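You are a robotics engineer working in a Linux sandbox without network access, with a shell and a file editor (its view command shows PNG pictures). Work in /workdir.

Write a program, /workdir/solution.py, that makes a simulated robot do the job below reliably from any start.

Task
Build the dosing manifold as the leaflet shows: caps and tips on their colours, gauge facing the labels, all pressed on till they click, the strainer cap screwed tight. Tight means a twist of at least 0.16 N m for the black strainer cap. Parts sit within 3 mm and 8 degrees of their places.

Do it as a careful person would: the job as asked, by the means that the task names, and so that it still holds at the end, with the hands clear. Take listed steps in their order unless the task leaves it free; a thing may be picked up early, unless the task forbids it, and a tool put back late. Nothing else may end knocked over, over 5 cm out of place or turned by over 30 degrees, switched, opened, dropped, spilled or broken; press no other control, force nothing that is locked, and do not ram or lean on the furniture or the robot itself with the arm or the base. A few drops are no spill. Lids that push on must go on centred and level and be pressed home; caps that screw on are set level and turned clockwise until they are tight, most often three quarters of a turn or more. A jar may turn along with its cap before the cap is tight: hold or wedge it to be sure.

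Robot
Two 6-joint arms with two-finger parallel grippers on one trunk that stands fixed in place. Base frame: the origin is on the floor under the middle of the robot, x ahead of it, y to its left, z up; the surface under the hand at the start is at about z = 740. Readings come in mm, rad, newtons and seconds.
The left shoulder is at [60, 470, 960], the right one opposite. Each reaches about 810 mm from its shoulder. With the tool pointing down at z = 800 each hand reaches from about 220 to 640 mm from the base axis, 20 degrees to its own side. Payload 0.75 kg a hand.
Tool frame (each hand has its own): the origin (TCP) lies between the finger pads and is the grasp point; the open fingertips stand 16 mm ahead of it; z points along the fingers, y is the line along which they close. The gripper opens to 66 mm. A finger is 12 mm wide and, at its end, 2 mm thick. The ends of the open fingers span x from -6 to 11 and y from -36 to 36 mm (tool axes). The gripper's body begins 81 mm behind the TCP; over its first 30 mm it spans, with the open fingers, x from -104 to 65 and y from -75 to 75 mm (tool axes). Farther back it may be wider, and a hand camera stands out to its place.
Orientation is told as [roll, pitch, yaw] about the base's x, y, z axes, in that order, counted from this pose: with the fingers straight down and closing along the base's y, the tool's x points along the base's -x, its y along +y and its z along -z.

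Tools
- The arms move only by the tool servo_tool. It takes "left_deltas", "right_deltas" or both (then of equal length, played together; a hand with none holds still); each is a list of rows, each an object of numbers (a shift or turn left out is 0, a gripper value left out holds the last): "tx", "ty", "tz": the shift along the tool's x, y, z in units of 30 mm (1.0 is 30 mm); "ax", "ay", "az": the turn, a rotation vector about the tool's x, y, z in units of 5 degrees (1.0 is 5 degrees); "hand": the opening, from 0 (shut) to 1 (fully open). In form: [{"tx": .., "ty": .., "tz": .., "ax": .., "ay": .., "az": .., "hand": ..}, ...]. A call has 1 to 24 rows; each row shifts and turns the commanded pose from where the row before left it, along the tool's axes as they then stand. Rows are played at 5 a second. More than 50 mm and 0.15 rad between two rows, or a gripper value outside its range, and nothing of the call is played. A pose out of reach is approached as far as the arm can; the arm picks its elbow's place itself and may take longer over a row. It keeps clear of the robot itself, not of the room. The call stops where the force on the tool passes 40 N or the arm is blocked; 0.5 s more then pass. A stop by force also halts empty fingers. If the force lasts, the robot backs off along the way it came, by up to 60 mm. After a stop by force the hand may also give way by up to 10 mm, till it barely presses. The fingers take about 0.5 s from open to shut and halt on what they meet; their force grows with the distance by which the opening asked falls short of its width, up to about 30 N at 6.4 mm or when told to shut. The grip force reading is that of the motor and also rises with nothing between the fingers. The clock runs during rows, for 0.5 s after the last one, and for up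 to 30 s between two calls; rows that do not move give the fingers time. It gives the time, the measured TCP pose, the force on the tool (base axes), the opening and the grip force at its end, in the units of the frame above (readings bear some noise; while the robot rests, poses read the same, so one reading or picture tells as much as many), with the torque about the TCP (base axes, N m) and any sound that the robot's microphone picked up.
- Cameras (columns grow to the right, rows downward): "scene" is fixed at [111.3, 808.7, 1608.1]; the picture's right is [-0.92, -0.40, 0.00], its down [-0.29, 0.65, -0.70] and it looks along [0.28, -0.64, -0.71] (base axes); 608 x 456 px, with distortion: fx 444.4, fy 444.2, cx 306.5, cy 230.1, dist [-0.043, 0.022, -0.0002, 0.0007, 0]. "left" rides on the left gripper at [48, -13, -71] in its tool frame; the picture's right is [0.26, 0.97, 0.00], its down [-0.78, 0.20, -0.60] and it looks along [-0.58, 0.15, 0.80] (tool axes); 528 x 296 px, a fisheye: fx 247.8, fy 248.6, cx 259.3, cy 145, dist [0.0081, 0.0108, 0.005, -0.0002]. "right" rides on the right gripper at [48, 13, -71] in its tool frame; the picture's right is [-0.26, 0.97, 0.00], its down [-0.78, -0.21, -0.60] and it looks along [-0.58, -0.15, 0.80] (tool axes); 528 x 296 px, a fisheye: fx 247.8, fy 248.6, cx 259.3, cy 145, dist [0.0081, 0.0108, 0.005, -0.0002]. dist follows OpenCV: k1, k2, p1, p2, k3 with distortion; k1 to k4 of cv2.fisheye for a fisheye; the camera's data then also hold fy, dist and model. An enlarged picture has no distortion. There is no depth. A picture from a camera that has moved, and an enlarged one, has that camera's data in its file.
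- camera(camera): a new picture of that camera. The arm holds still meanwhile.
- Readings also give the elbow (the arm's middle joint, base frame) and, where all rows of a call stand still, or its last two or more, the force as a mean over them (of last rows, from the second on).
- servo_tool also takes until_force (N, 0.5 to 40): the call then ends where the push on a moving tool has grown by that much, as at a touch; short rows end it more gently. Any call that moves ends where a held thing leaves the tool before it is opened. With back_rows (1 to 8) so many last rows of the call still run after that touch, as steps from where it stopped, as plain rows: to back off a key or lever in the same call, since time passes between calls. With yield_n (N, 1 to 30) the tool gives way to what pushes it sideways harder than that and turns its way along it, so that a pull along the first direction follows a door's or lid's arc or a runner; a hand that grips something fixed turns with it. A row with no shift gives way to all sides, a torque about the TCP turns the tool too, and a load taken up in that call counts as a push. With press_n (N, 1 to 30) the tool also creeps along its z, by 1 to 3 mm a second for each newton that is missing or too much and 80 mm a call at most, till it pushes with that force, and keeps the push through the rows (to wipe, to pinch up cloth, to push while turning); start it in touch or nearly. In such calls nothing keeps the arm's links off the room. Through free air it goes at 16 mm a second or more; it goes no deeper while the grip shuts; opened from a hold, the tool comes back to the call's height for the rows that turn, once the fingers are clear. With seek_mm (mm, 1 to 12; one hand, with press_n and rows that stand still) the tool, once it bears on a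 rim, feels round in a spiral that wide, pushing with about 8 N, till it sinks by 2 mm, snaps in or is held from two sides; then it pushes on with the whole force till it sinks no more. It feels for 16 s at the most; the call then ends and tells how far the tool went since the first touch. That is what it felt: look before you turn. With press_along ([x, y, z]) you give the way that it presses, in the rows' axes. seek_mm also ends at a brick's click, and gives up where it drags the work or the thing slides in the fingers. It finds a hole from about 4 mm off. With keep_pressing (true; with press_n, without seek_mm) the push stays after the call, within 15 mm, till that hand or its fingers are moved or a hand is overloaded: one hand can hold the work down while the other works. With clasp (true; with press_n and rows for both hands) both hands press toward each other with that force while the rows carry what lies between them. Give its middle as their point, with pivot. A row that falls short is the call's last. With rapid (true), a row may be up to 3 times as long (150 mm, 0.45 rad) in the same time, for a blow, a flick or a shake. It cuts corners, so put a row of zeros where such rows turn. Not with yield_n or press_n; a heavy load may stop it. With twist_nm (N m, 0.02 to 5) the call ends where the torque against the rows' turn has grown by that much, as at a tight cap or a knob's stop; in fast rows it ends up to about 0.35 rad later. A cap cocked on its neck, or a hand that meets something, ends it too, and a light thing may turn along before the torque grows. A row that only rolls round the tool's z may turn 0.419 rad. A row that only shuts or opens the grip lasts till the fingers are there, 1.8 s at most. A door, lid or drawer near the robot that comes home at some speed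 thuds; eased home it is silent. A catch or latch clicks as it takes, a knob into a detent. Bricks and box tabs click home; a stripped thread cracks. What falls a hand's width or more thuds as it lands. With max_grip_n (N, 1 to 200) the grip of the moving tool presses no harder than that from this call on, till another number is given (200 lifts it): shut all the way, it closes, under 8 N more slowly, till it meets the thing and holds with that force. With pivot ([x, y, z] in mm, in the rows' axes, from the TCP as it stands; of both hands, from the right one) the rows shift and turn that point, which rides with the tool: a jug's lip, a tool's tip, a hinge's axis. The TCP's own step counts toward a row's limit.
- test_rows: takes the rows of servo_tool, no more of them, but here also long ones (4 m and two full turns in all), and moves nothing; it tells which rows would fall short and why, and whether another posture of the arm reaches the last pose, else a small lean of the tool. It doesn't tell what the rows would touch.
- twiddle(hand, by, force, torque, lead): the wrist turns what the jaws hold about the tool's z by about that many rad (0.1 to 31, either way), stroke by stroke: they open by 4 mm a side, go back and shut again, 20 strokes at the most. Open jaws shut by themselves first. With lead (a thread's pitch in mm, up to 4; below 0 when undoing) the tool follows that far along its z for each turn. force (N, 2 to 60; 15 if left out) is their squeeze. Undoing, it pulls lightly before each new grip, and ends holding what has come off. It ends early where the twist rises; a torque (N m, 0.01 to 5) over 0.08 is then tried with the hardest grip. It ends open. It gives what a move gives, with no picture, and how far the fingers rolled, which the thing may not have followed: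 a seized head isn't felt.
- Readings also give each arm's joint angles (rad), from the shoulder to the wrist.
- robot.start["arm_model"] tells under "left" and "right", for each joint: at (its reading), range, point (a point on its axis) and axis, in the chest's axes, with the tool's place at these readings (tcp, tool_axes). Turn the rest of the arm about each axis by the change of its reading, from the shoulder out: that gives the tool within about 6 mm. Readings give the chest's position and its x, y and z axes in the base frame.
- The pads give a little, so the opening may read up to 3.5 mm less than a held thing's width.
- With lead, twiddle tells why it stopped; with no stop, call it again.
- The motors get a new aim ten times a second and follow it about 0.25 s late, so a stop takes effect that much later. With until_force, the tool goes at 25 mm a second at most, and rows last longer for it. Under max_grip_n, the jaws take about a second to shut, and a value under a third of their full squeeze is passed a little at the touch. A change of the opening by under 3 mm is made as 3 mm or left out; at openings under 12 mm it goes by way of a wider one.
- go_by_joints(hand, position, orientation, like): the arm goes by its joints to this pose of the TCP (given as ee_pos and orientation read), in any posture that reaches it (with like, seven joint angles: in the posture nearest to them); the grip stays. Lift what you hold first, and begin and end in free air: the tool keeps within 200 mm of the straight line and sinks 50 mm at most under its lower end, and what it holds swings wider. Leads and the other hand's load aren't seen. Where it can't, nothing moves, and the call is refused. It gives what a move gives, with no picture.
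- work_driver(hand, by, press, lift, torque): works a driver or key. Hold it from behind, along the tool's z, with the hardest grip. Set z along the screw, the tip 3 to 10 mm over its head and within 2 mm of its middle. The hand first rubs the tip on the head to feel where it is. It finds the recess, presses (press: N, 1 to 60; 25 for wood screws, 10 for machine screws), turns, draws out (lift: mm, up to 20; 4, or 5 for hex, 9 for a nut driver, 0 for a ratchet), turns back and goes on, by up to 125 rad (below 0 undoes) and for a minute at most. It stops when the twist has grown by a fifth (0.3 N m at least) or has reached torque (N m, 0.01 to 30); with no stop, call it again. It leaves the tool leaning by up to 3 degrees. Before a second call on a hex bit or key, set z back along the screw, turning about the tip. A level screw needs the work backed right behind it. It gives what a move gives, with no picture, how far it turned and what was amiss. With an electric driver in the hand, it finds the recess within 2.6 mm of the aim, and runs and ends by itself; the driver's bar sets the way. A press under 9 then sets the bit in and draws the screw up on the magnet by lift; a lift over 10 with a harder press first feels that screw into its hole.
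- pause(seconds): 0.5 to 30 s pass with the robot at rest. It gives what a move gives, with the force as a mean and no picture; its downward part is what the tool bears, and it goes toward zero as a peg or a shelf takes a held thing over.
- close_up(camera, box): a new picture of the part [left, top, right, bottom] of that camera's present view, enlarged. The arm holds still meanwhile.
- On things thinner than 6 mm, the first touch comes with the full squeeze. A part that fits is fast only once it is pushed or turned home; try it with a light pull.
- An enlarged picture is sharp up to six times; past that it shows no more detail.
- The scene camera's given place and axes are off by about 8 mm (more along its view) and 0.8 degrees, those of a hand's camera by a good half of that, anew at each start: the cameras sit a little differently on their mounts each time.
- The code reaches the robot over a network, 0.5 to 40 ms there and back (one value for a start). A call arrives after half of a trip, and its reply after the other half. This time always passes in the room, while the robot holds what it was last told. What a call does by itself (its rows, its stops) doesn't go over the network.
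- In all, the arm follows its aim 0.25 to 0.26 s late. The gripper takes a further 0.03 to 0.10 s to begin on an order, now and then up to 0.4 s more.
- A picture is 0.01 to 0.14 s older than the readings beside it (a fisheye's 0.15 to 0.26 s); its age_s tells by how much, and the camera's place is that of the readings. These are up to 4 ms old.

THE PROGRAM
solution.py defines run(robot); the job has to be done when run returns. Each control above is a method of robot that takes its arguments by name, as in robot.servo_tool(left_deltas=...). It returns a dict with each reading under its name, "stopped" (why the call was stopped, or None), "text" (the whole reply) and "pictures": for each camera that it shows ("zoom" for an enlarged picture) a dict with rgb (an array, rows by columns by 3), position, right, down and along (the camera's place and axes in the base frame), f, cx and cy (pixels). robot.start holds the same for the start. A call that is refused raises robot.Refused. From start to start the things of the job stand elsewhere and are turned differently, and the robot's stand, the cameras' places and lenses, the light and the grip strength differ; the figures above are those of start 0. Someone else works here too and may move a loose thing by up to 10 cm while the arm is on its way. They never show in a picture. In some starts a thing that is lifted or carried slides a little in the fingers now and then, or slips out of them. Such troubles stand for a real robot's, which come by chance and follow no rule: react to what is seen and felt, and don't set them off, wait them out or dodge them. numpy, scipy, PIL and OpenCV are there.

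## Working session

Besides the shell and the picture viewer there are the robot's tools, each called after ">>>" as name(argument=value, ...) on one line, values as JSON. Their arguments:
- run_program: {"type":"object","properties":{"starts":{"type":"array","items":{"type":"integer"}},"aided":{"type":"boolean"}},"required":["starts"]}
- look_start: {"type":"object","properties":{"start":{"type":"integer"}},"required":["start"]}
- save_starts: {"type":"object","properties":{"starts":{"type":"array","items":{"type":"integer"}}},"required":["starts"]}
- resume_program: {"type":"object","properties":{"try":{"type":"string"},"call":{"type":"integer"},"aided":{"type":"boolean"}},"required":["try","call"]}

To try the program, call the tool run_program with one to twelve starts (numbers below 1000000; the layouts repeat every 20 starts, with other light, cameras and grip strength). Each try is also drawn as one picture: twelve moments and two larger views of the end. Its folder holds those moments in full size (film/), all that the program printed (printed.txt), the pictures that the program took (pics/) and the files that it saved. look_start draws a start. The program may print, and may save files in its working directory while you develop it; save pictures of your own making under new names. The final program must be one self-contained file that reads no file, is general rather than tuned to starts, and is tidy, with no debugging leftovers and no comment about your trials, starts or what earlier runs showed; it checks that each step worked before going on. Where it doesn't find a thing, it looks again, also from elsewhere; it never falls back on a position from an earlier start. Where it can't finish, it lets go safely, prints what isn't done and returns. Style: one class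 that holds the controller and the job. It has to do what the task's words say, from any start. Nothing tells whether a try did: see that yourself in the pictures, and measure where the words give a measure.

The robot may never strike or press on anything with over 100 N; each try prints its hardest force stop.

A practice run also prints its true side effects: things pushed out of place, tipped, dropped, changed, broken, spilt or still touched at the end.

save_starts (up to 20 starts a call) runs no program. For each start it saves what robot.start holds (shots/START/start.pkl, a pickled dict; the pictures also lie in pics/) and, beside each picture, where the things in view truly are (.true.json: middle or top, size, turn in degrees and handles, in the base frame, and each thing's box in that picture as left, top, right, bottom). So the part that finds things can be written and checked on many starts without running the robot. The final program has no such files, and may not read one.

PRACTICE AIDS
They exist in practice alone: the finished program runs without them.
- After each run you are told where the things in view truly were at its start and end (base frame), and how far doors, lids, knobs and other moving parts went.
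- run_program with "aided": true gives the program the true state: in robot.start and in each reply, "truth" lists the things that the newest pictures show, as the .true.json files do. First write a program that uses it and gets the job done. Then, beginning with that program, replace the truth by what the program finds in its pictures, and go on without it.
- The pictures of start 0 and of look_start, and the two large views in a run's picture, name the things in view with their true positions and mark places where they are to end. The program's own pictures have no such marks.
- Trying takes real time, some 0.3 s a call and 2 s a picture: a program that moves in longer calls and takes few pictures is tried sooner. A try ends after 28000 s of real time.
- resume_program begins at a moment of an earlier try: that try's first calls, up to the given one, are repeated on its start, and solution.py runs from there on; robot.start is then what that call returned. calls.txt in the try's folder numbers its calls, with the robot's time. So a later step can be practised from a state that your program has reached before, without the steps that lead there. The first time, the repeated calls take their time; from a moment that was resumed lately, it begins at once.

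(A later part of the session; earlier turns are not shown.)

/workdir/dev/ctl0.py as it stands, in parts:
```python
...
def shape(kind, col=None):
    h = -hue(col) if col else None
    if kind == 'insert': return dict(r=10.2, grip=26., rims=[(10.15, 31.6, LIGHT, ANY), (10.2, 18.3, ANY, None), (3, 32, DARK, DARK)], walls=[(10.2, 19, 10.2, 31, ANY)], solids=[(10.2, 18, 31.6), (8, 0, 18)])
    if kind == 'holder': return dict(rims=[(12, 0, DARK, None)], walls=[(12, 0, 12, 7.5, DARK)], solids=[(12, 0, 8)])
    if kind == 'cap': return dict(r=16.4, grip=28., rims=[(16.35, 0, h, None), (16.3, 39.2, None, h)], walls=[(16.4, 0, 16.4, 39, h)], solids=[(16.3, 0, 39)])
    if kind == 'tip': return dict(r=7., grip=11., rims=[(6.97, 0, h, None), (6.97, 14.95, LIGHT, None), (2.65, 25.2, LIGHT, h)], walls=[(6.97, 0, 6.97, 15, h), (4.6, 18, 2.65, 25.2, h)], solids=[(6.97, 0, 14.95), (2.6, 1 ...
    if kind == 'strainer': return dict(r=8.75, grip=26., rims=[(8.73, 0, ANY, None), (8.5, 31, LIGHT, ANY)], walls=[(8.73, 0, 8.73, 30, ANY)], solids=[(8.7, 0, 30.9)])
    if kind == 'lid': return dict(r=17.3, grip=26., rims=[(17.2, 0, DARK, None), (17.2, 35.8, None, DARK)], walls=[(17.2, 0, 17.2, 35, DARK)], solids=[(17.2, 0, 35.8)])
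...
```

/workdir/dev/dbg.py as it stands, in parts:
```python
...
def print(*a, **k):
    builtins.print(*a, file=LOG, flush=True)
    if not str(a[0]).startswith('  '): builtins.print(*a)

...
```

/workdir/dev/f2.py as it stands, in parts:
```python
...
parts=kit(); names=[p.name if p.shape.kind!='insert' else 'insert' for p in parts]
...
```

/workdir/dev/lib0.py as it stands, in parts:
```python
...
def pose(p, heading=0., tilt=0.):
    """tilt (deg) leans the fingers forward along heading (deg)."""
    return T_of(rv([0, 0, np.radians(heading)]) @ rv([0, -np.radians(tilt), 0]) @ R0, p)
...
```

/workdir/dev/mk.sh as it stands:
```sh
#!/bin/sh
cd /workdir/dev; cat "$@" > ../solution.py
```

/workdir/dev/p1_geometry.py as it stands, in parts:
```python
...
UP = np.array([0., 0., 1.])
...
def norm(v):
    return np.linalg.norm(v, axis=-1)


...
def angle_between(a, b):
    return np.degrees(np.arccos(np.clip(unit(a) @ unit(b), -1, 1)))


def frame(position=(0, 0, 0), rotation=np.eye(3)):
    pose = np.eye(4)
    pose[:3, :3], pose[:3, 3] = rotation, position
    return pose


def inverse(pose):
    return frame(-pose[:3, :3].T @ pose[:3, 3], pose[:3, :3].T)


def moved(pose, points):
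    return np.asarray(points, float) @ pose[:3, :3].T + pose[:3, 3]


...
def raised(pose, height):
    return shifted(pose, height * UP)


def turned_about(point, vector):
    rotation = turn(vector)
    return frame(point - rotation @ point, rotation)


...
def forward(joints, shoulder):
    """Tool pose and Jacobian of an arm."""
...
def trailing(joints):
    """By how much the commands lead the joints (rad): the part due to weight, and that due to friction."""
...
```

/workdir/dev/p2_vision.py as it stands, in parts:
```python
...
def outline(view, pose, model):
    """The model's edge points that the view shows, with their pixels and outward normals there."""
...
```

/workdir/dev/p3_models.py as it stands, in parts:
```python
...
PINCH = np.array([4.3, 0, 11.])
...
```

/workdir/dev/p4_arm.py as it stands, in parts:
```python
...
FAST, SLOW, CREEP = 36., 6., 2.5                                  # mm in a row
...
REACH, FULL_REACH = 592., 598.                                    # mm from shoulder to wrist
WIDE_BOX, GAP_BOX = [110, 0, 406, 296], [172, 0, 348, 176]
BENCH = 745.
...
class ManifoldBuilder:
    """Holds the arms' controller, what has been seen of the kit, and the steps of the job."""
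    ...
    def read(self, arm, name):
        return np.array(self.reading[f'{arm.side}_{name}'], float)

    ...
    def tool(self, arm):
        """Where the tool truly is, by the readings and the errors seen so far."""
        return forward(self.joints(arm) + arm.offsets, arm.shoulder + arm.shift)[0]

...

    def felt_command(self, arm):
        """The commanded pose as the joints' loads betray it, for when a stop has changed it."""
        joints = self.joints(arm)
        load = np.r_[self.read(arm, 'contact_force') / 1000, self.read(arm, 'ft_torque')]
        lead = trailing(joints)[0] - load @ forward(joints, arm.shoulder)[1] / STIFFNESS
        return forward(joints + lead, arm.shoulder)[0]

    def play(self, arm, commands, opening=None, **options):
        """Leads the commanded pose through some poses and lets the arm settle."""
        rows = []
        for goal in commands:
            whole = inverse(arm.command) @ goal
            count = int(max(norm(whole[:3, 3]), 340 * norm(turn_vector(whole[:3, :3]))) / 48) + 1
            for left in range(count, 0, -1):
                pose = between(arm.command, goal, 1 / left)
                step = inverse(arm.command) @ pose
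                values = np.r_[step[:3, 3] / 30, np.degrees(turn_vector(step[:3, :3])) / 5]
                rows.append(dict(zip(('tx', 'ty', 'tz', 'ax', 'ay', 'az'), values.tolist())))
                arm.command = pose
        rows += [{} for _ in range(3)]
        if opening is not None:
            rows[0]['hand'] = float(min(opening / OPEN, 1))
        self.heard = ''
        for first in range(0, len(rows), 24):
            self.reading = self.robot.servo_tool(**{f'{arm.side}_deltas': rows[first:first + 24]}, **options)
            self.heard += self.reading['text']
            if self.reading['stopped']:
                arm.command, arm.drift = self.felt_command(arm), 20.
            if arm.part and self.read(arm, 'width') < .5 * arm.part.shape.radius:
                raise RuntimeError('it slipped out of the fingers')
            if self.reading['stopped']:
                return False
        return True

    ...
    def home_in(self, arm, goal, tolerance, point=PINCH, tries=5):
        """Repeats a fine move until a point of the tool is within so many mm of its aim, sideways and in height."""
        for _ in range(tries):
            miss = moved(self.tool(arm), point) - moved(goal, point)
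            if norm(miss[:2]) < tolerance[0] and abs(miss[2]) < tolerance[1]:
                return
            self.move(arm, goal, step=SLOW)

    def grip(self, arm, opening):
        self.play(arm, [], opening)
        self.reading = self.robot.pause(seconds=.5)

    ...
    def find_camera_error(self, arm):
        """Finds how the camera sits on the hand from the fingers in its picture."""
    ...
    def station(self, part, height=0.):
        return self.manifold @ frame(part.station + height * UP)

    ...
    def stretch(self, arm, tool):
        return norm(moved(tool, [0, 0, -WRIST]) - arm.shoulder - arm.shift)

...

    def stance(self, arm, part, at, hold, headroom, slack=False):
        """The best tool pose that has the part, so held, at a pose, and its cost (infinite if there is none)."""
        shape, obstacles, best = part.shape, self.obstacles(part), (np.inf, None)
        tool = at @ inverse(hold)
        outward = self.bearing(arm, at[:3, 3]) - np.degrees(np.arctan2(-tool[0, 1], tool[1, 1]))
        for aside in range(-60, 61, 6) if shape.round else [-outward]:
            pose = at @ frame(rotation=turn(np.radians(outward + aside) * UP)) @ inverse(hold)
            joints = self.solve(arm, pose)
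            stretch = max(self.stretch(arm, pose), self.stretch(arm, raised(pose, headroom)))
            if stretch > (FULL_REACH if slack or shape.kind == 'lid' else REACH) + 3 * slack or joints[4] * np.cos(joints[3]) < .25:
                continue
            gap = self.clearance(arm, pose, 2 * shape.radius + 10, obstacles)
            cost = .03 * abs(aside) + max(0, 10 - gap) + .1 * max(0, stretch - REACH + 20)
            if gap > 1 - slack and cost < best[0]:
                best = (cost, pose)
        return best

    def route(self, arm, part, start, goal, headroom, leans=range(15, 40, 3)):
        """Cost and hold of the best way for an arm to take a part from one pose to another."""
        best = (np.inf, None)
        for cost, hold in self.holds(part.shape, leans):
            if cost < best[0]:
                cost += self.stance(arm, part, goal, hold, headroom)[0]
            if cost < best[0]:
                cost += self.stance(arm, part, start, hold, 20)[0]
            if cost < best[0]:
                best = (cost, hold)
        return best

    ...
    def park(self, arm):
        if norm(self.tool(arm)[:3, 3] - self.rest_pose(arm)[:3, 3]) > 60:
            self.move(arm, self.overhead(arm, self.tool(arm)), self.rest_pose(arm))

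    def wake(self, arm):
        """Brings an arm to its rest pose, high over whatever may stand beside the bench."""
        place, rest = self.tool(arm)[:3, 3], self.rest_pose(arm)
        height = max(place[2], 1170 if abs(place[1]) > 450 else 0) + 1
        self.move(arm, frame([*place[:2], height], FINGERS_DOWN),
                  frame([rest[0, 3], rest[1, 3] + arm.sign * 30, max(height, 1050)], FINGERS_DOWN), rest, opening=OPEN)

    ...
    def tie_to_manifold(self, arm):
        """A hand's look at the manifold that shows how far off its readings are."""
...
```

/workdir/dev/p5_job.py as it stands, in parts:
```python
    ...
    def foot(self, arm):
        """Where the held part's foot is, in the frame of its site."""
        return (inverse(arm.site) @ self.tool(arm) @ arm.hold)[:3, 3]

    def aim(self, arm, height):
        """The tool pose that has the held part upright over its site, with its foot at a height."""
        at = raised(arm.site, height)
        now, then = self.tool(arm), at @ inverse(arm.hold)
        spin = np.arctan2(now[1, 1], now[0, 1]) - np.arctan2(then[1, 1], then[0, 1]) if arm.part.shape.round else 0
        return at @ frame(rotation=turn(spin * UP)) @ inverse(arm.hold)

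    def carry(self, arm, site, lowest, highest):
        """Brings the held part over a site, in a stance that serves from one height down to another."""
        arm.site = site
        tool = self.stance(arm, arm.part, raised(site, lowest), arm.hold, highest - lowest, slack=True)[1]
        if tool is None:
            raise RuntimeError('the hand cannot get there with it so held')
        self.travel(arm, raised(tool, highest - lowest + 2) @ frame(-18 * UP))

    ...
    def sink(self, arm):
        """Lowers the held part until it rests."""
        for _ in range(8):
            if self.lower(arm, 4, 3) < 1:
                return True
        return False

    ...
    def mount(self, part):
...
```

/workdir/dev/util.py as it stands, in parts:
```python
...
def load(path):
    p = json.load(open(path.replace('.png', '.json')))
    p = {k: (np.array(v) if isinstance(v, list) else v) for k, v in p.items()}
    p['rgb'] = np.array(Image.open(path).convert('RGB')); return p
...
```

View /tmp/a.png

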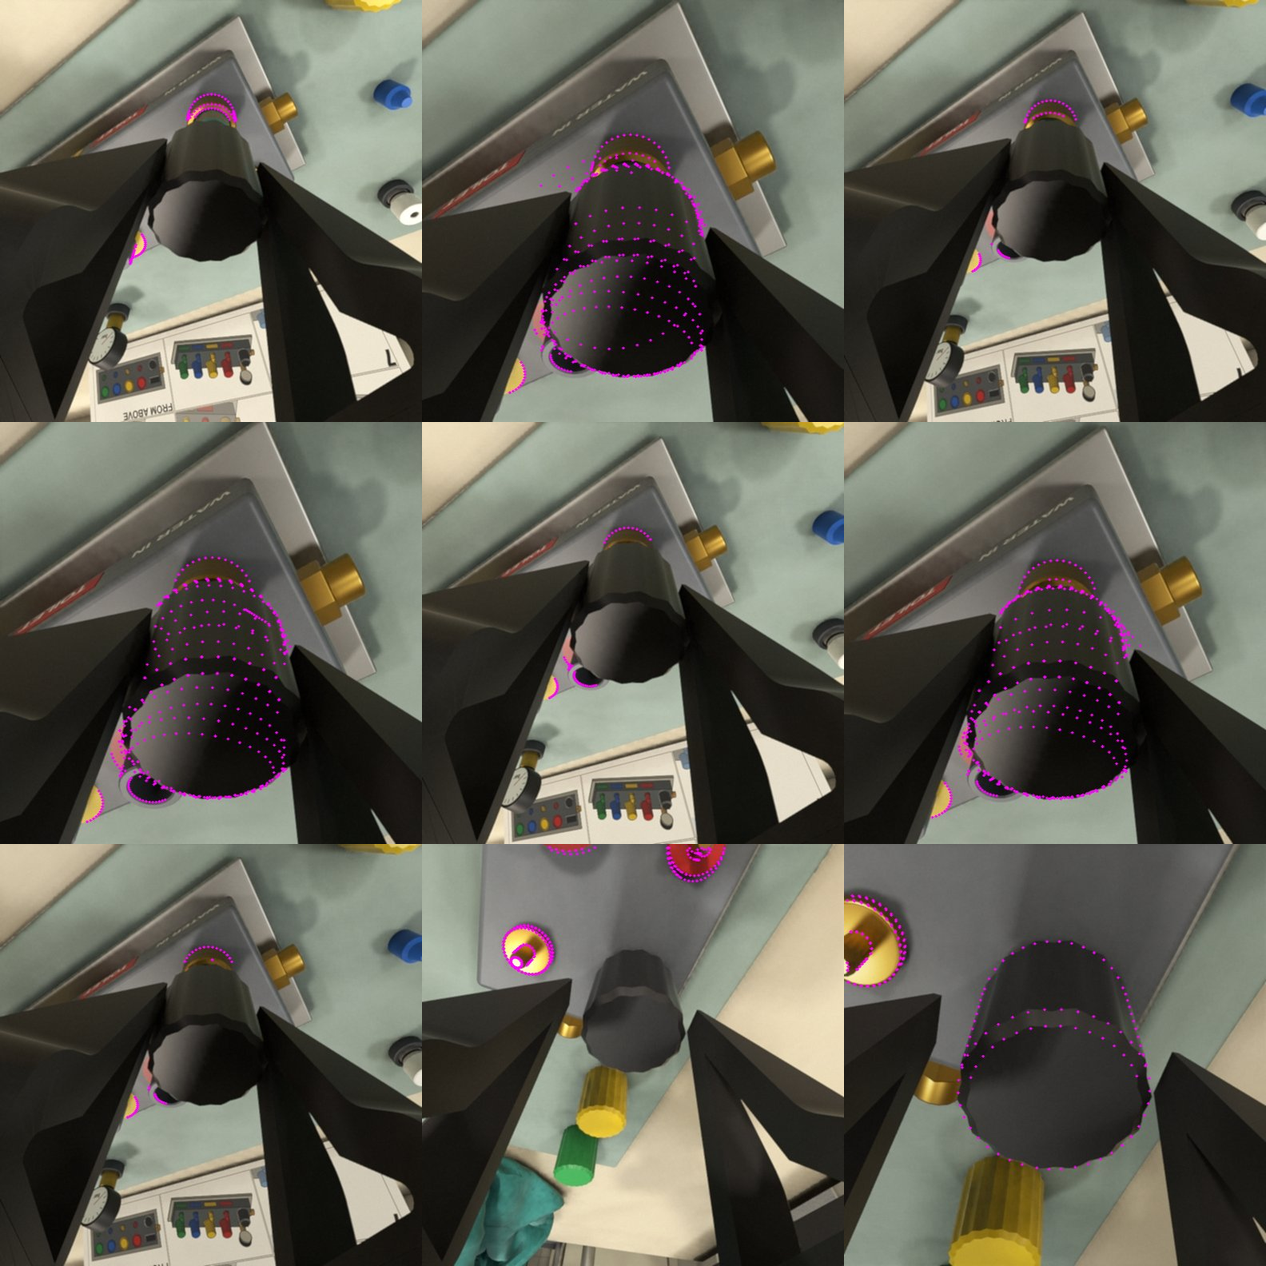

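```bash
cd /workdir; python - <<'E'
import pickle,glob,numpy as np
s=pickle.load(open(sorted(glob.glob('shots/*/start.pkl'))[0],'rb'))
for j in s['arm_model']['left']['joints'] if isinstance(s['arm_model']['left'],dict) and 'joints' in s['arm_model']['left'] else [s['arm_model']['left']]: print(j)
print([np.round(pickle.load(open(f,'rb'))['chest position']).tolist() for f in sorted(glob.glob('shots/*/start.pkl'))])
E
grep -E "^==|fit manifold" runs/022_start0/log.txt | awk '/^==/{printf "\n%s %s %s: ", $2,$3,$4; next} {for(i=1;i<=NF;i++) if($i=="q") printf "%s/%s ", $(i+1), $(i+2)}'; echo; grep -E "^==|fit manifold|fit part" runs/023_start3/log.txt | sed -n '/strainer cap left/,$p' | cut -c1-80 | head -50
```

```text
{'at': [-0.562, 0.01239, 0.0, 1.52193, -0.00349, 1.61146, -0.562], 'range': [[-3.05433, 3.05433], [-1.81514, 1.22173], [0.0, 0.0], [0.03491, 3.10669], [-3.05433, 3.05433], [-1.8326, 2.19911], [-3.05433, 3.05433]], 'point': [[60.0, 470.0, -48.1], [60.0, 470.0, 0.0], [60.0, 470.0, 0.0], [113.5, 503.7, 299.2], [282.7, 610.2, 306.5], [367.2, 663.5, 310.2], [366.7, 663.5, 205.4]], 'axis': [[0.0, 0.0, -1.0], [-0.5329, 0.8462, 0.0], [0.0, 0.0, 0.0], [-0.5329, 0.8462, 0.0], [-0.8456, -0.5325, -0.0364], [-0.533, 0.8461, 0.0034], [0.0054, -0.0007, 1.0]], 'slides': [False, False, False, False, False, False, False], 'tcp': [366.2, 663.6, 110.4], 'tool_axes': [[-1.0, -0.001, 0.0046], [-0.001, 1.0, 0.0007], [-0.0046, 0.0007, -1.0]]}
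[[-0.0, 0.0, 960.0], [-0.0, -0.0, 960.0], [-0.0, -0.0, 960.0], [0.0, 0.0, 960.0], [0.0, -0.0, 960.0], [-0.0, -0.0, 960.0], [-0.0, 0.0, 960.0], [-0.0, -0.0, 960.0], [-0.0, 0.0, 960.0], [0.0, -0.0, 960.0], [-0.0, -0.0, 960.0], [0.0, 0.0, 960.0], [0.0, -0.0, 960.0], [0.0, 0.0, 960.0], [0.0, -0.0, 960.0], [-0.0, -0.0, 960.0], [0.0, -0.0, 960.0], [-0.0, -0.0, 960.0], [0.0, 0.0, 960.0], [-0.0, -0.0, 960.0]]
0.95/914 0.95/914 0.95/914 0.95/880 0.95/880 0.95/880 0.93/910 0.93/910 0.93/910 0.92/1733 0.91/355 0.92/1036 0.91/209 0.90/1138 
insert for the: 0.92/1019 0.86/759 0.91/623 
insert for the: 0.93/932 0.92/808 0.91/712 0.92/805 0.87/597 
insert for the: 0.91/889 0.88/736 0.93/590 
insert for the: 0.88/671 0.88/553 0.90/422 
red cap right: 0.86/639 0.88/583 0.90/334 
yellow cap left: 
yellow cap right: 0.91/780 0.90/577 0.91/384 
blue cap right: 0.91/676 0.88/518 0.87/506 0.88/508 0.89/384 0.88/496 0.88/503 0.89/391 0.87/501 0.86/509 0.92/396 
green cap left: 
green cap right: 0.89/442 0.86/359 0.86/347 0.86/357 0.91/227 
red tip left: 0.90/719 0.89/398 0.93/318 
yellow tip right: 0.94/611 0.93/441 0.92/418 0.94/287 
blue tip left: 0.93/443 0.89/330 0.86/321 0.84/209 
green tip right: 0.94/405 0.90/297 0.92/274 0.90/206 
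strainer left lean: 0.27/679 0.92/698 0.85/571 0.85/578 0.85/575 0.86/460 
strainer cap right: 
strainer cap left: 0.79/217 0.79/106 0.80/187 
gauge right lean: 0.81/220 0.78/129 0.73/138 0.75/127 0.96/114 
== strainer cap left lean 0 [351.2   4.4 739.0] [467.0  47.0 790.0] t 164
      fit part_model [29] q 0.39 24 d [-0.3 -0.7 -0.3]
      fit part_model [29] q 0.49 17 d [-0.0 -0.4  0.4]
      fit part_model [29] q 0.46 24 d [ 0.2  0.0 -0.5]
      fit part_model [29] q 0.68 22 d [-0.1 -0.6  0.3]
      fit part_model [29] q 0.59 32 d [ 0.4  0.2 -0.6]
      fit part_model [29] q 0.62 24 d [-0.1 -0.5  0.4]
      fit part_model [29] q 0.73 98 d [ 1.0 -2.1  0.9]
      fit part_model [29] q 0.45 29 d [-0.0 -0.1  0.2]
      fit part_model [30] q 0.53 91 d [-0.5  0.6  1.9]
      fit part_model [31] q 0.53 92 d [-0.3  0.2  0.6]
      fit part_model [32] q 0.60 92 d [-0.0 -0.0 -0.0]
      fit part_model [33] q 0.57 63 d [ 0.1 -0.1 -0.1]
      fit part_model [33] q 0.57 63 d [ 0.1 -0.1 -0.1]
      fit part_model [33] q 0.51 57 d [ 0.4 -0.6 -1.0]
      fit part_model [33] q 0.38 73 d [-0.5  0.8  1.3]
      fit part_model [33] q 0.47 58 d [0.3 1.0 1.3]
      fit part_model [33] q 0.33 76 d [-0.3  1.0  1.2]
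      fit part_model [34] q 0.59 59 d [-0.0 -0.0  0.2]
      fit part_model [34] q 0.59 59 d [-0.0 -0.0  0.2]
      fit part_model [34] q 0.43 56 d [ 0.3 -0.4 -0.8]
      fit part_model [34] q 0.45 72 d [-0.6  0.7  1.2]
      fit part_model [34] q 0.34 51 d [-1.3  0.5  0.9]
      fit part_model [34] q 0.33 75 d [-0.7  0.5  1.3]
      fit manifold_model [35, 34] q 0.78 190 d [0.3 0.8 0.8]
      fit part_model [36] q 0.53 60 d [-0.5 -0.4  0.3]
      fit part_model [36] q 0.56 59 d [ 0.0 -0.1  0.1]
      fit part_model [36] q 0.44 53 d [-0.3  0.1 -0.1]
      fit part_model [36] q 0.50 68 d [ 1.5  0.1 -1.0]
      fit part_model [36] q 0.25 31 d [ 1.1  0.0 -0.7]
      fit part_model [36] q 0.30 78 d [-1.0  0.2  1.3]
      fit manifold_model [37, 36] q 0.70 110 d [-0.3 -0.3  0.2]
      fit part_model [38] q 0.59 60 d [-0.3  0.4 -0.1]
      fit part_model [38] q 0.64 60 d [0.1 0.1 0.5]
      fit part_model [38] q 0.44 53 d [-0.1 -0.3 -0.3]
      fit part_model [38] q 0.44 70 d [-0.6  0.4  1.4]
      fit part_model [38] q 0.34 52 d [-0.8 -0.0  0.5]
      fit part_model [38] q 0.29 81 d [0.1 0.3 0.4]
      fit manifold_model [39, 38] q 0.85 112 d [-0.2  0.1 -0.3]
      fit part_model [40] q 0.55 61 d [ 0.3 -0.1 -0.1]
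      fit part_model [40] q 0.55 61 d [ 0.3 -0.1 -0.1]
      fit part_model [40] q 0.50 53 d [-0.2  0.1 -0.3]
      fit part_model [40] q 0.44 71 d [-0.6  0.3  1.0]
      fit part_model [40] q 0.42 54 d [-1.1  0.4  0.9]
      fit part_model [40] q 0.32 78 d [-0.7  0.3  0.8]
      fit manifold_model [41, 40] q 0.89 92 d [ 0.0 -0.1  0.1]
      fit manifold_model [42, 43] q 0.55 203 d [ 2.0 -1.4 -0.9]
      fit manifold_model [42, 43] q 0.82 188 d [-0.4 -0.1  0.3]
      fit part_model [43] q 0.61 92 d [ 0.2  0.6 -3.2]
```

```bash
cd /workdir; du -sh runs/022_start0 runs; df -h . | tail -1; ls runs/022_start0/pics | head -6; ls runs/022_start0/pics | wc -l; ls runs/022_start0/*.jpg | wc -l; cat runs/022_start0/pics/$(ls runs/022_start0/pics | grep json | sed -n 8p); head -8 runs/022_start0/calls.txt; cat sheet.py
```

```text
87M	runs/022_start0
756M	runs
/dev/vda        252G  2.3G   79G   3% /
000_left.json
000_left.png
000_right.json
000_right.png
000_scene.json
000_scene.png
484
239
{"position": [388.0, 49.9, 974.0], "right": [0.5793, 0.8134, -0.0523], "down": [0.5665, -0.3556, 0.7434], "along": [0.5861, -0.4603, -0.6668], "f": 336.9, "cx": 266.8, "cy": 257.0, "age_s": 0.217}1 5.3 s servo_tool
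2 7.7 s servo_tool
3 7.7 s close_up
4 12.7 s servo_tool
5 12.7 s close_up
6 16.2 s servo_tool
7 16.3 s close_up
8 19.5 s servo_tool
import sys
from PIL import Image
def sheet(files,out,cols=2,scale=1.0):
    ims=[Image.open(f).convert('RGB') if isinstance(f,str) else Image.fromarray(f) for f in files]
    if scale!=1: ims=[i.resize((int(i.width*scale),int(i.height*scale)),Image.LANCZOS) for i in ims]
    w=max(i.width for i in ims);h=max(i.height for i in ims)
    rows=(len(ims)+cols-1)//cols
    W=Image.new('RGB',(w*cols,h*rows))
    for k,i in enumerate(ims): W.paste(i,(w*(k%cols),h*(k//cols)))
    W.save(out)
if __name__=='__main__':
    sheet(sys.argv[4:],sys.argv[1],int(sys.argv[2]),float(sys.argv[3]))
```

```bash
cd /workdir/dev; python - <<'E'
import re
s=open('p4_arm.py').read()
a=s.index("    def felt_command"); b=s.index("    def play(")
s=s[:a]+s[b:]
s=s.replace('''                arm.command, arm.drift = self.felt_command(arm), 20.
''','''                arm.command, arm.drift = self.holding_command(arm), 20.
''')
s=s.replace('''    def play(self, arm''','''    def holding_command(self, arm):
        """The command that just bears the arm's weight where it is, as it stands after a stop."""
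        joints = self.joints(arm)
        return forward(joints + trailing(joints)[0], arm.shoulder)[0]

    def play(self, arm''')
s=s.replace("if stretch > (FULL_REACH if slack or shape.kind == 'lid' else REACH) + 3 * slack or joints[4] * np.cos(joints[3]) < .25:",
 "if stretch > reach or joints[1] > LOWEST_LIFT or joints[4] * np.cos(joints[3]) < .25:")
s=s.replace("def stance(self, arm, part, at, hold, headroom, slack=False):","def stance(self, arm, part, at, hold, headroom, reach=REACH):")
s=s.replace("if gap > 1 - slack and cost","if gap > (1 if reach == REACH else 0) and cost")
s=s.replace("cost += self.stance(arm, part, goal, hold, headroom)[0]","cost += self.stance(arm, part, goal, hold, headroom, FULL_REACH if part.shape.kind == 'lid' else REACH)[0]")
s=s.replace("WIDE_BOX, GAP_BOX =","LOWEST_LIFT = 1.19                                                # rad of the shoulder\nWIDE_BOX, GAP_BOX =")
open('p4_arm.py','w').write(s)
s=open('p5_job.py').read()
s=s.replace("highest - lowest, slack=True)","highest - lowest, FULL_REACH + 3)")
open('p5_job.py','w').write(s)
E
cat > dbg.py <<'E'

np.set_printoptions(linewidth=220, suppress=True, precision=1, floatmode='fixed')
import pickle, builtins, zlib, base64, time, copy
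DBG = Record(n=0, calls=0, tag='')
LOG, FITS = open('log.txt', 'w'), open('fits.pkl', 'wb')
def print(*a, **k):
    builtins.print(*a, file=LOG, flush=True)
    if not str(a[0]).startswith((' ', '==')): builtins.print(*a)
def draw(view, pose, model, im=None, k=1, col=(255, 0, 255)):
    im = cv2.resize(view.lens['rgb'], None, fx=k, fy=k, interpolation=cv2.INTER_CUBIC) if im is None else im
    for a in outline(view, pose, model)[1]: cv2.circle(im, tuple(np.rint(((a + .5) * k - .5) * 16).astype(int)), 18, col, -1, cv2.LINE_AA, 4)
    return im
_make_view = make_view
def make_view(picture, pose):
    DBG.n += 1; picture['n'] = DBG.n
    pickle.dump(('pic', DBG.n, {k: v for k, v in picture.items() if k != 'rgb'}, cv2.imencode('.jpg', picture['rgb'][..., ::-1], [1, 96, cv2.IMWRITE_JPEG_SAMPLING_FACTOR, cv2.IMWRITE_JPEG_SAMPLING_FACTOR_444])[1].tobytes(), pose), FITS); FITS.flush()
    return _make_view(picture, pose)
_part_model = part_model
def part_model(shape, *a):
    m = _part_model(shape, *a); m.what = ('part', shape.kind, shape.colour, a); return m
_manifold_model = manifold_model
def manifold_model(mounted=()):
    m = _manifold_model(mounted); m.what = ('manifold', [p.name for p in mounted]); return m
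_fit = fit
def fit(views, pose, model, *a, **k):
    import sys
    r = _fit(views, pose, model, *a, **k); what = getattr(model, 'what', ('fingers',)); caller = sys._getframe(1).f_code.co_name
    if caller != 'detect' or r[1] > .5:
        pickle.dump(('fit', caller, what, [(v.lens['n'], v.pose, zlib.compress(v.blocked.tobytes())) for v in views], pose, a, r), FITS); FITS.flush()
    if caller != 'detect':
        pv = a[2] if len(a) > 2 else np.zeros(3)
        print('      fit', caller, what[1] if what[0] == 'part' else '', [v.lens['n'] for v in views], 'q %.2f' % r[1], r[2], 'd', moved(r[0], pv) - moved(pose, pv))
    return r
_move = ManifoldBuilder.move
def odd(text): return [l[:330] for l in text.split('\n') if l and not l.startswith(('left_', 'right_', 'chest', 't:', 'stops so far', 'left joints', 'right joints'))]
def move(self, arm, *poses, **k):
    d = norm(self.tool(arm)[:3, 3] - poses[-1][:3, 3])
    try: _move(self, arm, *poses, **k)
    finally: print('    move %.0f' % self.reading['t'], arm.side[0], 'd %.0f' % d, 'push %s' % k['push'] if 'push' in k else '', 'err', self.tool(arm)[:3, 3] - poses[-1][:3, 3], 'F', self.read(arm, 'contact_force'), 'w', self.read(arm, 'width'), odd(self.heard) or '', self.foot(arm) if arm.part and arm.site is not None and norm(self.foot(arm)[:2]) < 20 else '')
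ManifoldBuilder.move = move
_sight = ManifoldBuilder.sight
def sight(self, arm, *a):
    _sight(self, arm, *a); local = inverse(arm.site) @ self.tool(arm) @ arm.hold
    print('   SIGHT foot', local[:3, 3], 'tilt', np.degrees(local[:2, 2]), 'grip at', moved(inverse(arm.hold), PINCH), 'lean %.1f' % angle_between(arm.hold[:3, 2], -UP), 'stretch %.0f' % self.stretch(arm, self.tool(arm)))
ManifoldBuilder.sight = sight
class Counted:
    def __init__(self, robot): self._r = robot; self.start = robot.start; self.Refused = robot.Refused
    def __getattr__(self, name):
        f = getattr(self._r, name)
        def g(**k):
            DBG.calls += 1; return f(**k)
        return g
_init = ManifoldBuilder.__init__
def init(self, robot): _init(self, Counted(robot))
ManifoldBuilder.__init__ = init
def checkpoint(b, name):
    state = {k: v for k, v in vars(b).items() if k not in ('robot', 'reading')}
    lenses = [arm.lens for arm in b.arms]
    for arm in b.arms: arm.lens = {**arm.lens, 'rgb': np.zeros((296, 528, 0))}
    open('ck_%04d.pkl' % DBG.calls, 'wb').write(pickle.dumps(state))
    for arm, lens in zip(b.arms, lenses): arm.lens = lens
    print('  CHECKPOINT', DBG.calls, name)
def restore(robot, blob):
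    b = ManifoldBuilder.__new__(ManifoldBuilder); vars(b).update(pickle.loads(zlib.decompress(base64.b64decode(blob))))
    b.robot = Counted(robot); b.reading = robot.start if 'left_ee_pos' in robot.start else robot.pause(seconds=.5)
    return b
def nominal(b, sides=('left', 'right')):
    spots = [(615, 205), (615, 140), (615, -270), (615, -335), (450, -275), (450, 145), (450, -350), (450, 220), (525, 220), (525, -350), (525, 150), (525, -280), (625, 60), (625, -65), (625, -185)]
    b.manifold = frame([490, -65, 790]); b.spots = [frame([350, 0, 750])]
    for part, xy in zip(b.parts, spots): part.pose = frame([*xy, 750]); part.quality = .7
    for arm in b.arms: b.wake(arm); b.find_camera_error(arm)
    for arm in b.arms:
        if arm.side in sides: b.tie_to_manifold(arm)
E
cat > x7.py <<'E'
def plan(self, part, _p=ManifoldBuilder.plan):
    if part.shape.kind == 'lid' and part.pose[0, 3] < 400:
        arm = self.arms[0]; cost, hold = self.route(arm, part, part.pose, self.station(part, 0), 37, [0]); print('cost0', cost)
        if hold is not None: return arm, hold, self.station(part)
    return _p(self, part)
ManifoldBuilder.plan = plan
def twist(self, arm): return -self.read(arm, 'ft_torque') @ self.tool(arm)[:3, 2]
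def roll(self, arm, degrees, push, by=2, step=FAST, **k):
    self.move(arm, turned_about(arm.site[:3, 3], -np.radians(degrees) * UP) @ self.aim(arm, self.foot(arm)[2] - by), step=step, push=push, **k)
def screw(self, arm):
    self.sink(arm); total = 0; part = arm.part; checkpoint(self, 'screw')
    mode = MODES.get(round(self.robot.start['left_ee_pos'][0]), 0); print('mode', mode)
    def step(d, **k):
        nonlocal total
        a = self.joints(arm)[5]; roll(self, arm, d, 4, **k); total += np.degrees(self.joints(arm)[5] - a)
        print('  TW %.0f %.3f' % (total, twist(self, arm)), self.foot(arm), odd(self.heard), 'j6 %.2f' % self.joints(arm)[5], 'w', self.read(arm, 'width'))
    if mode == 2:
        for k in range(3):
            self.reading = self.robot.twiddle(hand=arm.side, by=25, force=20, torque=.3, lead=2); print('twiddle', self.reading['t'], odd(self.reading['text']), self.reading['stopped'], self.foot(arm), self.joints(arm)[5])
            if 'rose' in self.reading['text'] or 'tight' in self.reading['text'] or self.reading['stopped']: break
        arm.command, arm.drift = self.holding_command(arm), 20.; arm.part = None; self.move(arm, raised(self.tool(arm), 30), step=SLOW); raise LookupError
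    for stroke in range(14):
        while self.joints(arm)[5] < 1.2:
            if mode == 1:
                step(np.degrees(1.3 - self.joints(arm)[5]), twist_nm=.12)
                if self.reading['stopped']:
                    for i in range(3): step(0); self.reading = self.robot.pause(seconds=.5); print('  paused %.3f' % twist(self, arm))
                    mode = 0
            elif total < 640: step(np.degrees(1.3 - self.joints(arm)[5]))
            else: step(10 if twist(self, arm) < .14 else 3)
            if twist(self, arm) > .5 or 'crack' in self.heard: roll(self, arm, 0, 0, 0); print('tight', total, self.foot(arm)); return True
        roll(self, arm, 0, 0, 0); self.grip(arm, 46); z = 6.2 - total / 200
        roll(self, arm, -150, None, 0, 60); self.home_in(arm, self.aim(arm, z), (.7, 1), np.zeros(3), 3); self.grip(arm, 0)
    return False
ManifoldBuilder.screw = screw
def run(robot):
    b = ManifoldBuilder(robot); nominal(b)
    try:
        for part in b.parts[12:14]: b.mount(part)
    except LookupError: pass
    for arm in b.arms: b.park(arm)
E
python - <<'E' >> x7.py
import pickle
print('MODES =', {round(pickle.load(open('/workdir/shots/%d/start.pkl'%k,'rb'))['left_ee_pos'][0]):m for k,m in ((1,0),(2,0),(4,1),(5,1),(6,2),(7,2))})
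E
tail -1 x7.py; ./mk.sh p1_geometry.py p2_vision.py p3_models.py p4_arm.py p5_job.py dbg.py x7.py; cd /tmp; python -c "exec(open('/workdir/solution.py').read())"
```

```text
MODES = {280: 0, 338: 0, 344: 1, 364: 1, 365: 2, 342: 2}
```

>>> run_program(starts=[1,2,4,6])

```text
start 1: the program ran to its end; ended at 105 s after 53 calls; force stops 0; side effects: none; picture: runs/024_start1/film.png
truly, at the start (base frame, mm): white venturi insert middle [615.0, 205.0, 766.0], turned -90.0 degrees; white venturi insert middle [615.0, 140.0, 766.0], turned -90.0 degrees; white venturi insert middle [615.0, -270.0, 766.0], turned -90.0 degrees; white venturi insert middle [615.0, -335.0, 766.0], turned -90.0 degrees; steel mesh strainer middle [625.0, 60.0, 766.0], turned -90.0 degrees; red valve cap middle [450.0, -275.0, 770.0], turned -90.0 degrees; red metering tip middle [525.0, 220.0, 763.0], turned -90.0 degrees; yellow valve cap middle [450.0, 145.0, 770.0], turned -90.0 degrees; yellow metering tip middle [525.0, -350.0, 763.0], turned -90.0 degrees; blue valve cap middle [450.0, -350.0, 770.0], turned -90.0 degrees; blue metering tip middle [525.0, 150.0, 763.0], turned -90.0 degrees; green valve cap middle [450.0, 220.0, 770.0], turned -90.0 degrees; green metering tip middle [525.0, -280.0, 763.0], turned -90.0 degrees; black strainer cap middle [625.0, -65.0, 769.0], turned -90.0 degrees; pressure gauge middle [625.0, -185.0, 784.0], turned -90.0 degrees; manifold block middle [490.0, -62.0, 780.0], turned -90.0 degrees
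truly, at the end (base frame, mm): white venturi insert middle [615.0, 205.0, 766.0], turned -90.0 degrees; white venturi insert middle [615.0, 140.0, 766.0], turned -90.0 degrees; white venturi insert middle [615.0, -270.0, 766.0], turned -90.0 degrees; white venturi insert middle [615.0, -335.0, 766.0], turned -90.0 degrees; steel mesh strainer middle [467.0, 46.0, 806.0], turned -113.0 degrees; red valve cap middle [450.0, -275.0, 770.0], turned -90.0 degrees; red metering tip middle [525.0, 220.0, 763.0], turned -90.0 degrees; yellow valve cap middle [450.0, 145.0, 770.0], turned -90.0 degrees; yellow metering tip middle [525.0, -350.0, 763.0], turned -90.0 degrees; blue valve cap middle [450.0, -350.0, 770.0], turned -90.0 degrees; blue metering tip middle [525.0, 150.0, 763.0], turned -90.0 degrees; green valve cap middle [450.0, 220.0, 770.0], turned -90.0 degrees; green metering tip middle [525.0, -280.0, 763.0], turned -90.0 degrees; black strainer cap middle [640.0, 5.0, 769.0], turned -90.0 degrees; pressure gauge middle [625.0, -185.0, 784.0], turned -90.0 degrees; teal work t-shirt middle [561.0, 394.0, 786.0], its own corners (two of the hem, then the upper outer ends) [[604.0, 492.0, 742.0], [585.0, 460.0, 741.0], [521.0, 490.0, 770.0], [536.0, 490.0, 744.0]], the middle of its top edge [539.0, 335.0, 819.0], 12% lying open

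start 2: the program ran to its end; ended at 478 s after 262 calls; force stops 0; side effects: none; picture: runs/024_start2/film.png
truly, at the start (base frame, mm): white venturi insert middle [615.0, 205.0, 766.0], turned -90.0 degrees; white venturi insert middle [615.0, 140.0, 766.0], turned -90.0 degrees; white venturi insert middle [615.0, -270.0, 766.0], turned -90.0 degrees; white venturi insert middle [615.0, -335.0, 766.0], turned -90.0 degrees; steel mesh strainer middle [625.0, 60.0, 766.0], turned -90.0 degrees; red valve cap middle [450.0, -275.0, 770.0], turned -90.0 degrees; red metering tip middle [525.0, 220.0, 763.0], turned -90.0 degrees; yellow valve cap middle [450.0, 145.0, 770.0], turned -90.0 degrees; yellow metering tip middle [525.0, -350.0, 763.0], turned -90.0 degrees; blue valve cap middle [450.0, -350.0, 770.0], turned -90.0 degrees; blue metering tip middle [525.0, 150.0, 763.0], turned -90.0 degrees; green valve cap middle [450.0, 220.0, 770.0], turned -90.0 degrees; green metering tip middle [525.0, -280.0, 763.0], turned -90.0 degrees; black strainer cap middle [625.0, -65.0, 769.0], turned -90.0 degrees; pressure gauge middle [625.0, -185.0, 784.0], turned -90.0 degrees; manifold block middle [490.0, -62.0, 780.0], turned -90.0 degrees
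truly, at the end (base frame, mm): white venturi insert middle [615.0, 205.0, 766.0], turned -90.0 degrees; white venturi insert middle [615.0, 140.0, 766.0], turned -90.0 degrees; white venturi insert middle [615.0, -270.0, 766.0], turned -90.0 degrees; white venturi insert middle [615.0, -335.0, 766.0], turned -90.0 degrees; steel mesh strainer middle [467.0, 47.0, 806.0], turned -101.0 degrees; red valve cap middle [450.0, -275.0, 770.0], turned -90.0 degrees; red metering tip middle [525.0, 220.0, 763.0], turned -90.0 degrees; yellow valve cap middle [450.0, 145.0, 770.0], turned -90.0 degrees; yellow metering tip middle [525.0, -350.0, 763.0], turned -90.0 degrees; blue valve cap middle [450.0, -350.0, 770.0], turned -90.0 degrees; blue metering tip middle [525.0, 150.0, 763.0], turned -90.0 degrees; green valve cap middle [450.0, 220.0, 770.0], turned -90.0 degrees; green metering tip middle [525.0, -280.0, 763.0], turned -90.0 degrees; black strainer cap middle [466.0, 47.0, 809.0], turned -96.0 degrees; pressure gauge middle [625.0, -185.0, 784.0], turned -90.0 degrees; teal work t-shirt middle [561.0, 394.0, 786.0], its own corners (two of the hem, then the upper outer ends) [[604.0, 492.0, 742.0], [585.0, 460.0, 741.0], [521.0, 490.0, 770.0], [536.0, 490.0, 744.0]], the middle of its top edge [539.0, 335.0, 819.0], 12% lying open
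cost0 1.8015218916056712
mode 0
tight 1094.3494982708905 [-1.1 -1.0  0.5]

start 4: the program ran to its end; ended at 488 s after 266 calls; force stops 0; side effects: none; picture: runs/024_start4/film.png
truly, at the start (base frame, mm): white venturi insert middle [615.0, 205.0, 766.0], turned -90.0 degrees; white venturi insert middle [615.0, 140.0, 766.0], turned -90.0 degrees; white venturi insert middle [615.0, -270.0, 766.0], turned -90.0 degrees; white venturi insert middle [615.0, -335.0, 766.0], turned -90.0 degrees; steel mesh strainer middle [625.0, 60.0, 766.0], turned -90.0 degrees; red valve cap middle [450.0, -275.0, 770.0], turned -90.0 degrees; red metering tip middle [525.0, 220.0, 763.0], turned -90.0 degrees; yellow valve cap middle [450.0, 145.0, 770.0], turned -90.0 degrees; yellow metering tip middle [525.0, -350.0, 763.0], turned -90.0 degrees; blue valve cap middle [450.0, -350.0, 770.0], turned -90.0 degrees; blue metering tip middle [525.0, 150.0, 763.0], turned -90.0 degrees; green valve cap middle [450.0, 220.0, 770.0], turned -90.0 degrees; green metering tip middle [525.0, -280.0, 763.0], turned -90.0 degrees; black strainer cap middle [625.0, -65.0, 769.0], turned -90.0 degrees; pressure gauge middle [625.0, -185.0, 784.0], turned -90.0 degrees; manifold block middle [490.0, -62.0, 780.0], turned -90.0 degrees
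truly, at the end (base frame, mm): white venturi insert middle [615.0, 205.0, 766.0], turned -90.0 degrees; white venturi insert middle [615.0, 140.0, 766.0], turned -90.0 degrees; white venturi insert middle [615.0, -270.0, 766.0], turned -90.0 degrees; white venturi insert middle [615.0, -335.0, 766.0], turned -90.0 degrees; steel mesh strainer middle [466.0, 48.0, 806.0], turned -101.0 degrees; red valve cap middle [450.0, -275.0, 770.0], turned -90.0 degrees; red metering tip middle [525.0, 220.0, 763.0], turned -90.0 degrees; yellow valve cap middle [450.0, 145.0, 770.0], turned -90.0 degrees; yellow metering tip middle [525.0, -350.0, 763.0], turned -90.0 degrees; blue valve cap middle [450.0, -350.0, 770.0], turned -90.0 degrees; blue metering tip middle [525.0, 150.0, 763.0], turned -90.0 degrees; green valve cap middle [450.0, 220.0, 770.0], turned -90.0 degrees; green metering tip middle [525.0, -280.0, 763.0], turned -90.0 degrees; black strainer cap middle [466.0, 48.0, 809.0], turned -86.0 degrees; pressure gauge middle [625.0, -185.0, 784.0], turned -90.0 degrees; teal work t-shirt middle [561.0, 394.0, 786.0], its own corners (two of the hem, then the upper outer ends) [[604.0, 492.0, 742.0], [585.0, 460.0, 741.0], [521.0, 491.0, 770.0], [535.0, 490.0, 744.0]], the middle of its top edge [539.0, 335.0, 819.0], 12% lying open
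cost0 1.7219611149482263
mode 1
tight 1085.8087552985385 [-0.4 -0.3 -2.4]

start 6: the program ran to its end; ended at 251 s after 126 calls; force stops 0; side effects: none; picture: runs/024_start6/film.png
truly, at the start (base frame, mm): white venturi insert middle [615.0, 205.0, 766.0], turned -90.0 degrees; white venturi insert middle [615.0, 140.0, 766.0], turned -90.0 degrees; white venturi insert middle [615.0, -270.0, 766.0], turned -90.0 degrees; white venturi insert middle [615.0, -335.0, 766.0], turned -90.0 degrees; steel mesh strainer middle [625.0, 60.0, 766.0], turned -90.0 degrees; red valve cap middle [450.0, -275.0, 770.0], turned -90.0 degrees; red metering tip middle [525.0, 220.0, 763.0], turned -90.0 degrees; yellow valve cap middle [450.0, 145.0, 770.0], turned -90.0 degrees; yellow metering tip middle [525.0, -350.0, 763.0], turned -90.0 degrees; blue valve cap middle [450.0, -350.0, 770.0], turned -90.0 degrees; blue metering tip middle [525.0, 150.0, 763.0], turned -90.0 degrees; green valve cap middle [450.0, 220.0, 770.0], turned -90.0 degrees; green metering tip middle [525.0, -280.0, 763.0], turned -90.0 degrees; black strainer cap middle [625.0, -65.0, 769.0], turned -90.0 degrees; pressure gauge middle [625.0, -185.0, 784.0], turned -90.0 degrees; manifold block middle [490.0, -62.0, 780.0], turned -90.0 degrees
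truly, at the end (base frame, mm): white venturi insert middle [615.0, 205.0, 766.0], turned -90.0 degrees; white venturi insert middle [615.0, 140.0, 766.0], turned -90.0 degrees; white venturi insert middle [615.0, -270.0, 766.0], turned -90.0 degrees; white venturi insert middle [615.0, -335.0, 766.0], turned -90.0 degrees; steel mesh strainer middle [467.0, 47.0, 806.0], turned -100.0 degrees; red valve cap middle [450.0, -275.0, 770.0], turned -90.0 degrees; red metering tip middle [525.0, 220.0, 763.0], turned -90.0 degrees; yellow valve cap middle [450.0, 145.0, 770.0], turned -90.0 degrees; yellow metering tip middle [525.0, -350.0, 763.0], turned -90.0 degrees; blue valve cap middle [450.0, -350.0, 770.0], turned -90.0 degrees; blue metering tip middle [525.0, 150.0, 763.0], turned -90.0 degrees; green valve cap middle [450.0, 220.0, 770.0], turned -90.0 degrees; green metering tip middle [525.0, -280.0, 763.0], turned -90.0 degrees; black strainer cap middle [467.0, 47.0, 815.0], turned 119.0 degrees; pressure gauge middle [625.0, -185.0, 784.0], turned -90.0 degrees; teal work t-shirt middle [561.0, 394.0, 786.0], its own corners (two of the hem, then the upper outer ends) [[604.0, 492.0, 742.0], [585.0, 460.0, 741.0], [521.0, 490.0, 770.0], [536.0, 490.0, 744.0]], the middle of its top edge [539.0, 335.0, 819.0], 12% lying open
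cost0 2.3924748038819756
cost0 2.405574721111771
mode 2
twiddle 238.7 ['stopped: the force on the tool changed by as much as was asked; the commanded pose is now the measured one', 'fingers rolled: 2.635', 'strokes: 3'] the force on the tool changed by as much as was asked; the commanded pose is now the measured one [-0.8  3.0 13.2] 2.4416692502497845
```

```bash
cd /workdir; for s in 1 2 4; do echo start $s; grep -h "TW\|paused" runs/024_start$s/log.txt | sed 's/\[ */ /; s/\]/ /' | awk '{printf "%s:%s:%s ", $2,$3,$6} END {print ""}' | cut -c1-2000; done; grep -h -o "\['[^]]*" runs/024_*/log.txt | sort | uniq -c; grep -h FINAL runs/024_*/log.txt
```

```text
start 1

start 2
73:0.092:5.4 225:0.033:3.9 377:0.097:5.0 528:0.085:4.3 679:0.035:1.3 689:0.099:3.5 698:0.058:3.4 707:0.083:3.3 717:0.086:3.2 726:0.036:3.1 736:0.062:3.0 746:0.069:2.8 755:0.073:2.8 765:0.104:2.7 774:0.071:2.6 784:0.062:2.5 793:0.042:2.5 803:0.025:2.1 812:0.075:2.0 821:0.056:1.9 831:0.050:1.8 840:0.093:1.9 849:0.068:1.8 858:0.063:1.7 867:0.062:1.3 877:0.061:1.3 886:0.094:1.1 895:0.071:1.1 905:0.035:1.0 914:0.103:1.2 923:0.050:1.1 933:0.074:1.0 943:0.076:0.9 952:0.049:0.8 962:0.039:0.5 971:0.080:0.5 980:0.085:0.4 989:0.080:1.5 1000:0.052:1.4 1009:0.038:1.4 1019:0.104:1.3 1029:0.046:1.2 1038:0.033:1.1 1048:0.044:0.9 1058:0.042:0.8 1068:0.133:0.7 1076:0.224:0.6 1078:0.224:0.7 1080:0.222:0.7 1082:0.273:0.7 1083:0.312:0.6 1084:0.361:0.6 1085:0.362:0.6 1087:0.370:0.6 1087:0.430:0.6 1088:0.443:0.6 1089:0.331:0.6 1090:0.422:0.5 1091:0.384:0.5 1092:0.410:0.5 1092:0.350:0.5 1093:0.370:0.5 1094:0.373:0.5 1094:0.501:0.3 
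start 4
78:0.101:5.5 101:-0.070:5.9 101:-0.071:5.7 -0.031:: 101:-0.053:5.7 -0.042:: 101:-0.042:5.6 -0.033:: 230:0.023:5.0 383:0.056:0.7 534:0.048:3.5 684:0.054:2.4 694:0.011:2.0 703:0.060:2.0 713:0.069:1.9 723:0.013:1.8 732:0.066:1.8 742:0.065:1.7 752:0.040:1.5 761:0.021:1.5 771:0.071:1.4 780:0.019:1.3 790:0.008:1.4 800:0.047:1.5 809:0.086:1.3 819:0.022:1.2 829:0.081:1.1 838:0.063:1.0 848:0.069:1.2 857:0.060:1.1 866:0.026:1.0 876:0.060:0.9 885:0.026:0.8 895:0.060:0.9 905:0.031:0.9 915:0.062:0.9 925:0.085:0.8 934:0.035:0.6 944:0.038:0.6 954:0.042:0.6 963:0.040:0.5 973:0.054:0.2 983:0.093:0.1 992:0.035:-2.0 1002:0.029:-2.1 1011:0.053:-2.1 1021:0.058:-2.2 1030:0.036:-2.3 1040:0.086:-2.2 1049:0.063:-2.3 1059:0.072:-2.4 1067:0.179:-2.5 1069:0.227:-2.5 1070:0.288:-2.5 1071:0.278:-2.5 1072:0.317:-2.6 1073:0.307:-2.6 1074:0.336:-2.6 1075:0.344:-2.6 1076:0.312:-2.7 1077:0.376:-2.6 1078:0.344:-2.7 1079:0.383:-2.7 1080:0.343:-2.7 1080:0.394:-2.7 1081:0.402:-2.7 1082:0.382:-2.7 1082:0.364:-2.6 1083:0.362:-2.6 1084:0.370:-2.6 1085:0.395:-2.7 1085:0.419:-2.7 1085:0.451:-2.7 1086:0.494:-2.7 1086:0.464:-2.7 1086:0.478:-2.7 1086:0.517:-2.6 
      2 ['stopped in row 8 (left hand): the torque grew by the amount asked; the commanded pose is now the measured one'
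      1 ['stopped: the force on the tool changed by as much as was asked; the commanded pose is now the measured one', 'fingers rolled: 2.635', 'strokes: 3'
 FINAL strainer 0.90 [ 0.5 -1.2 -0.2] [ -0.2   0.1 -22.9]
 FINAL strainer 0.95 [ 1.1 -1.3 -0.4] [ -0.2   0.0 -10.7]
 FINAL strainer cap 0.47 [-0.4 -0.2  0.2] [ -0.4   0.5 -43.2]
 FINAL strainer 0.92 [ 0.8 -0.6 -0.3] [ -0.2   0.1 -10.4]
 FINAL strainer cap 0.65 [ 0.2 -0.2 -0.1] [  0.1   0.1 -21.3]
 FINAL strainer 0.94 [ 0.9 -1.0 -0.3] [ -0.2  -0.0 -10.2]
```

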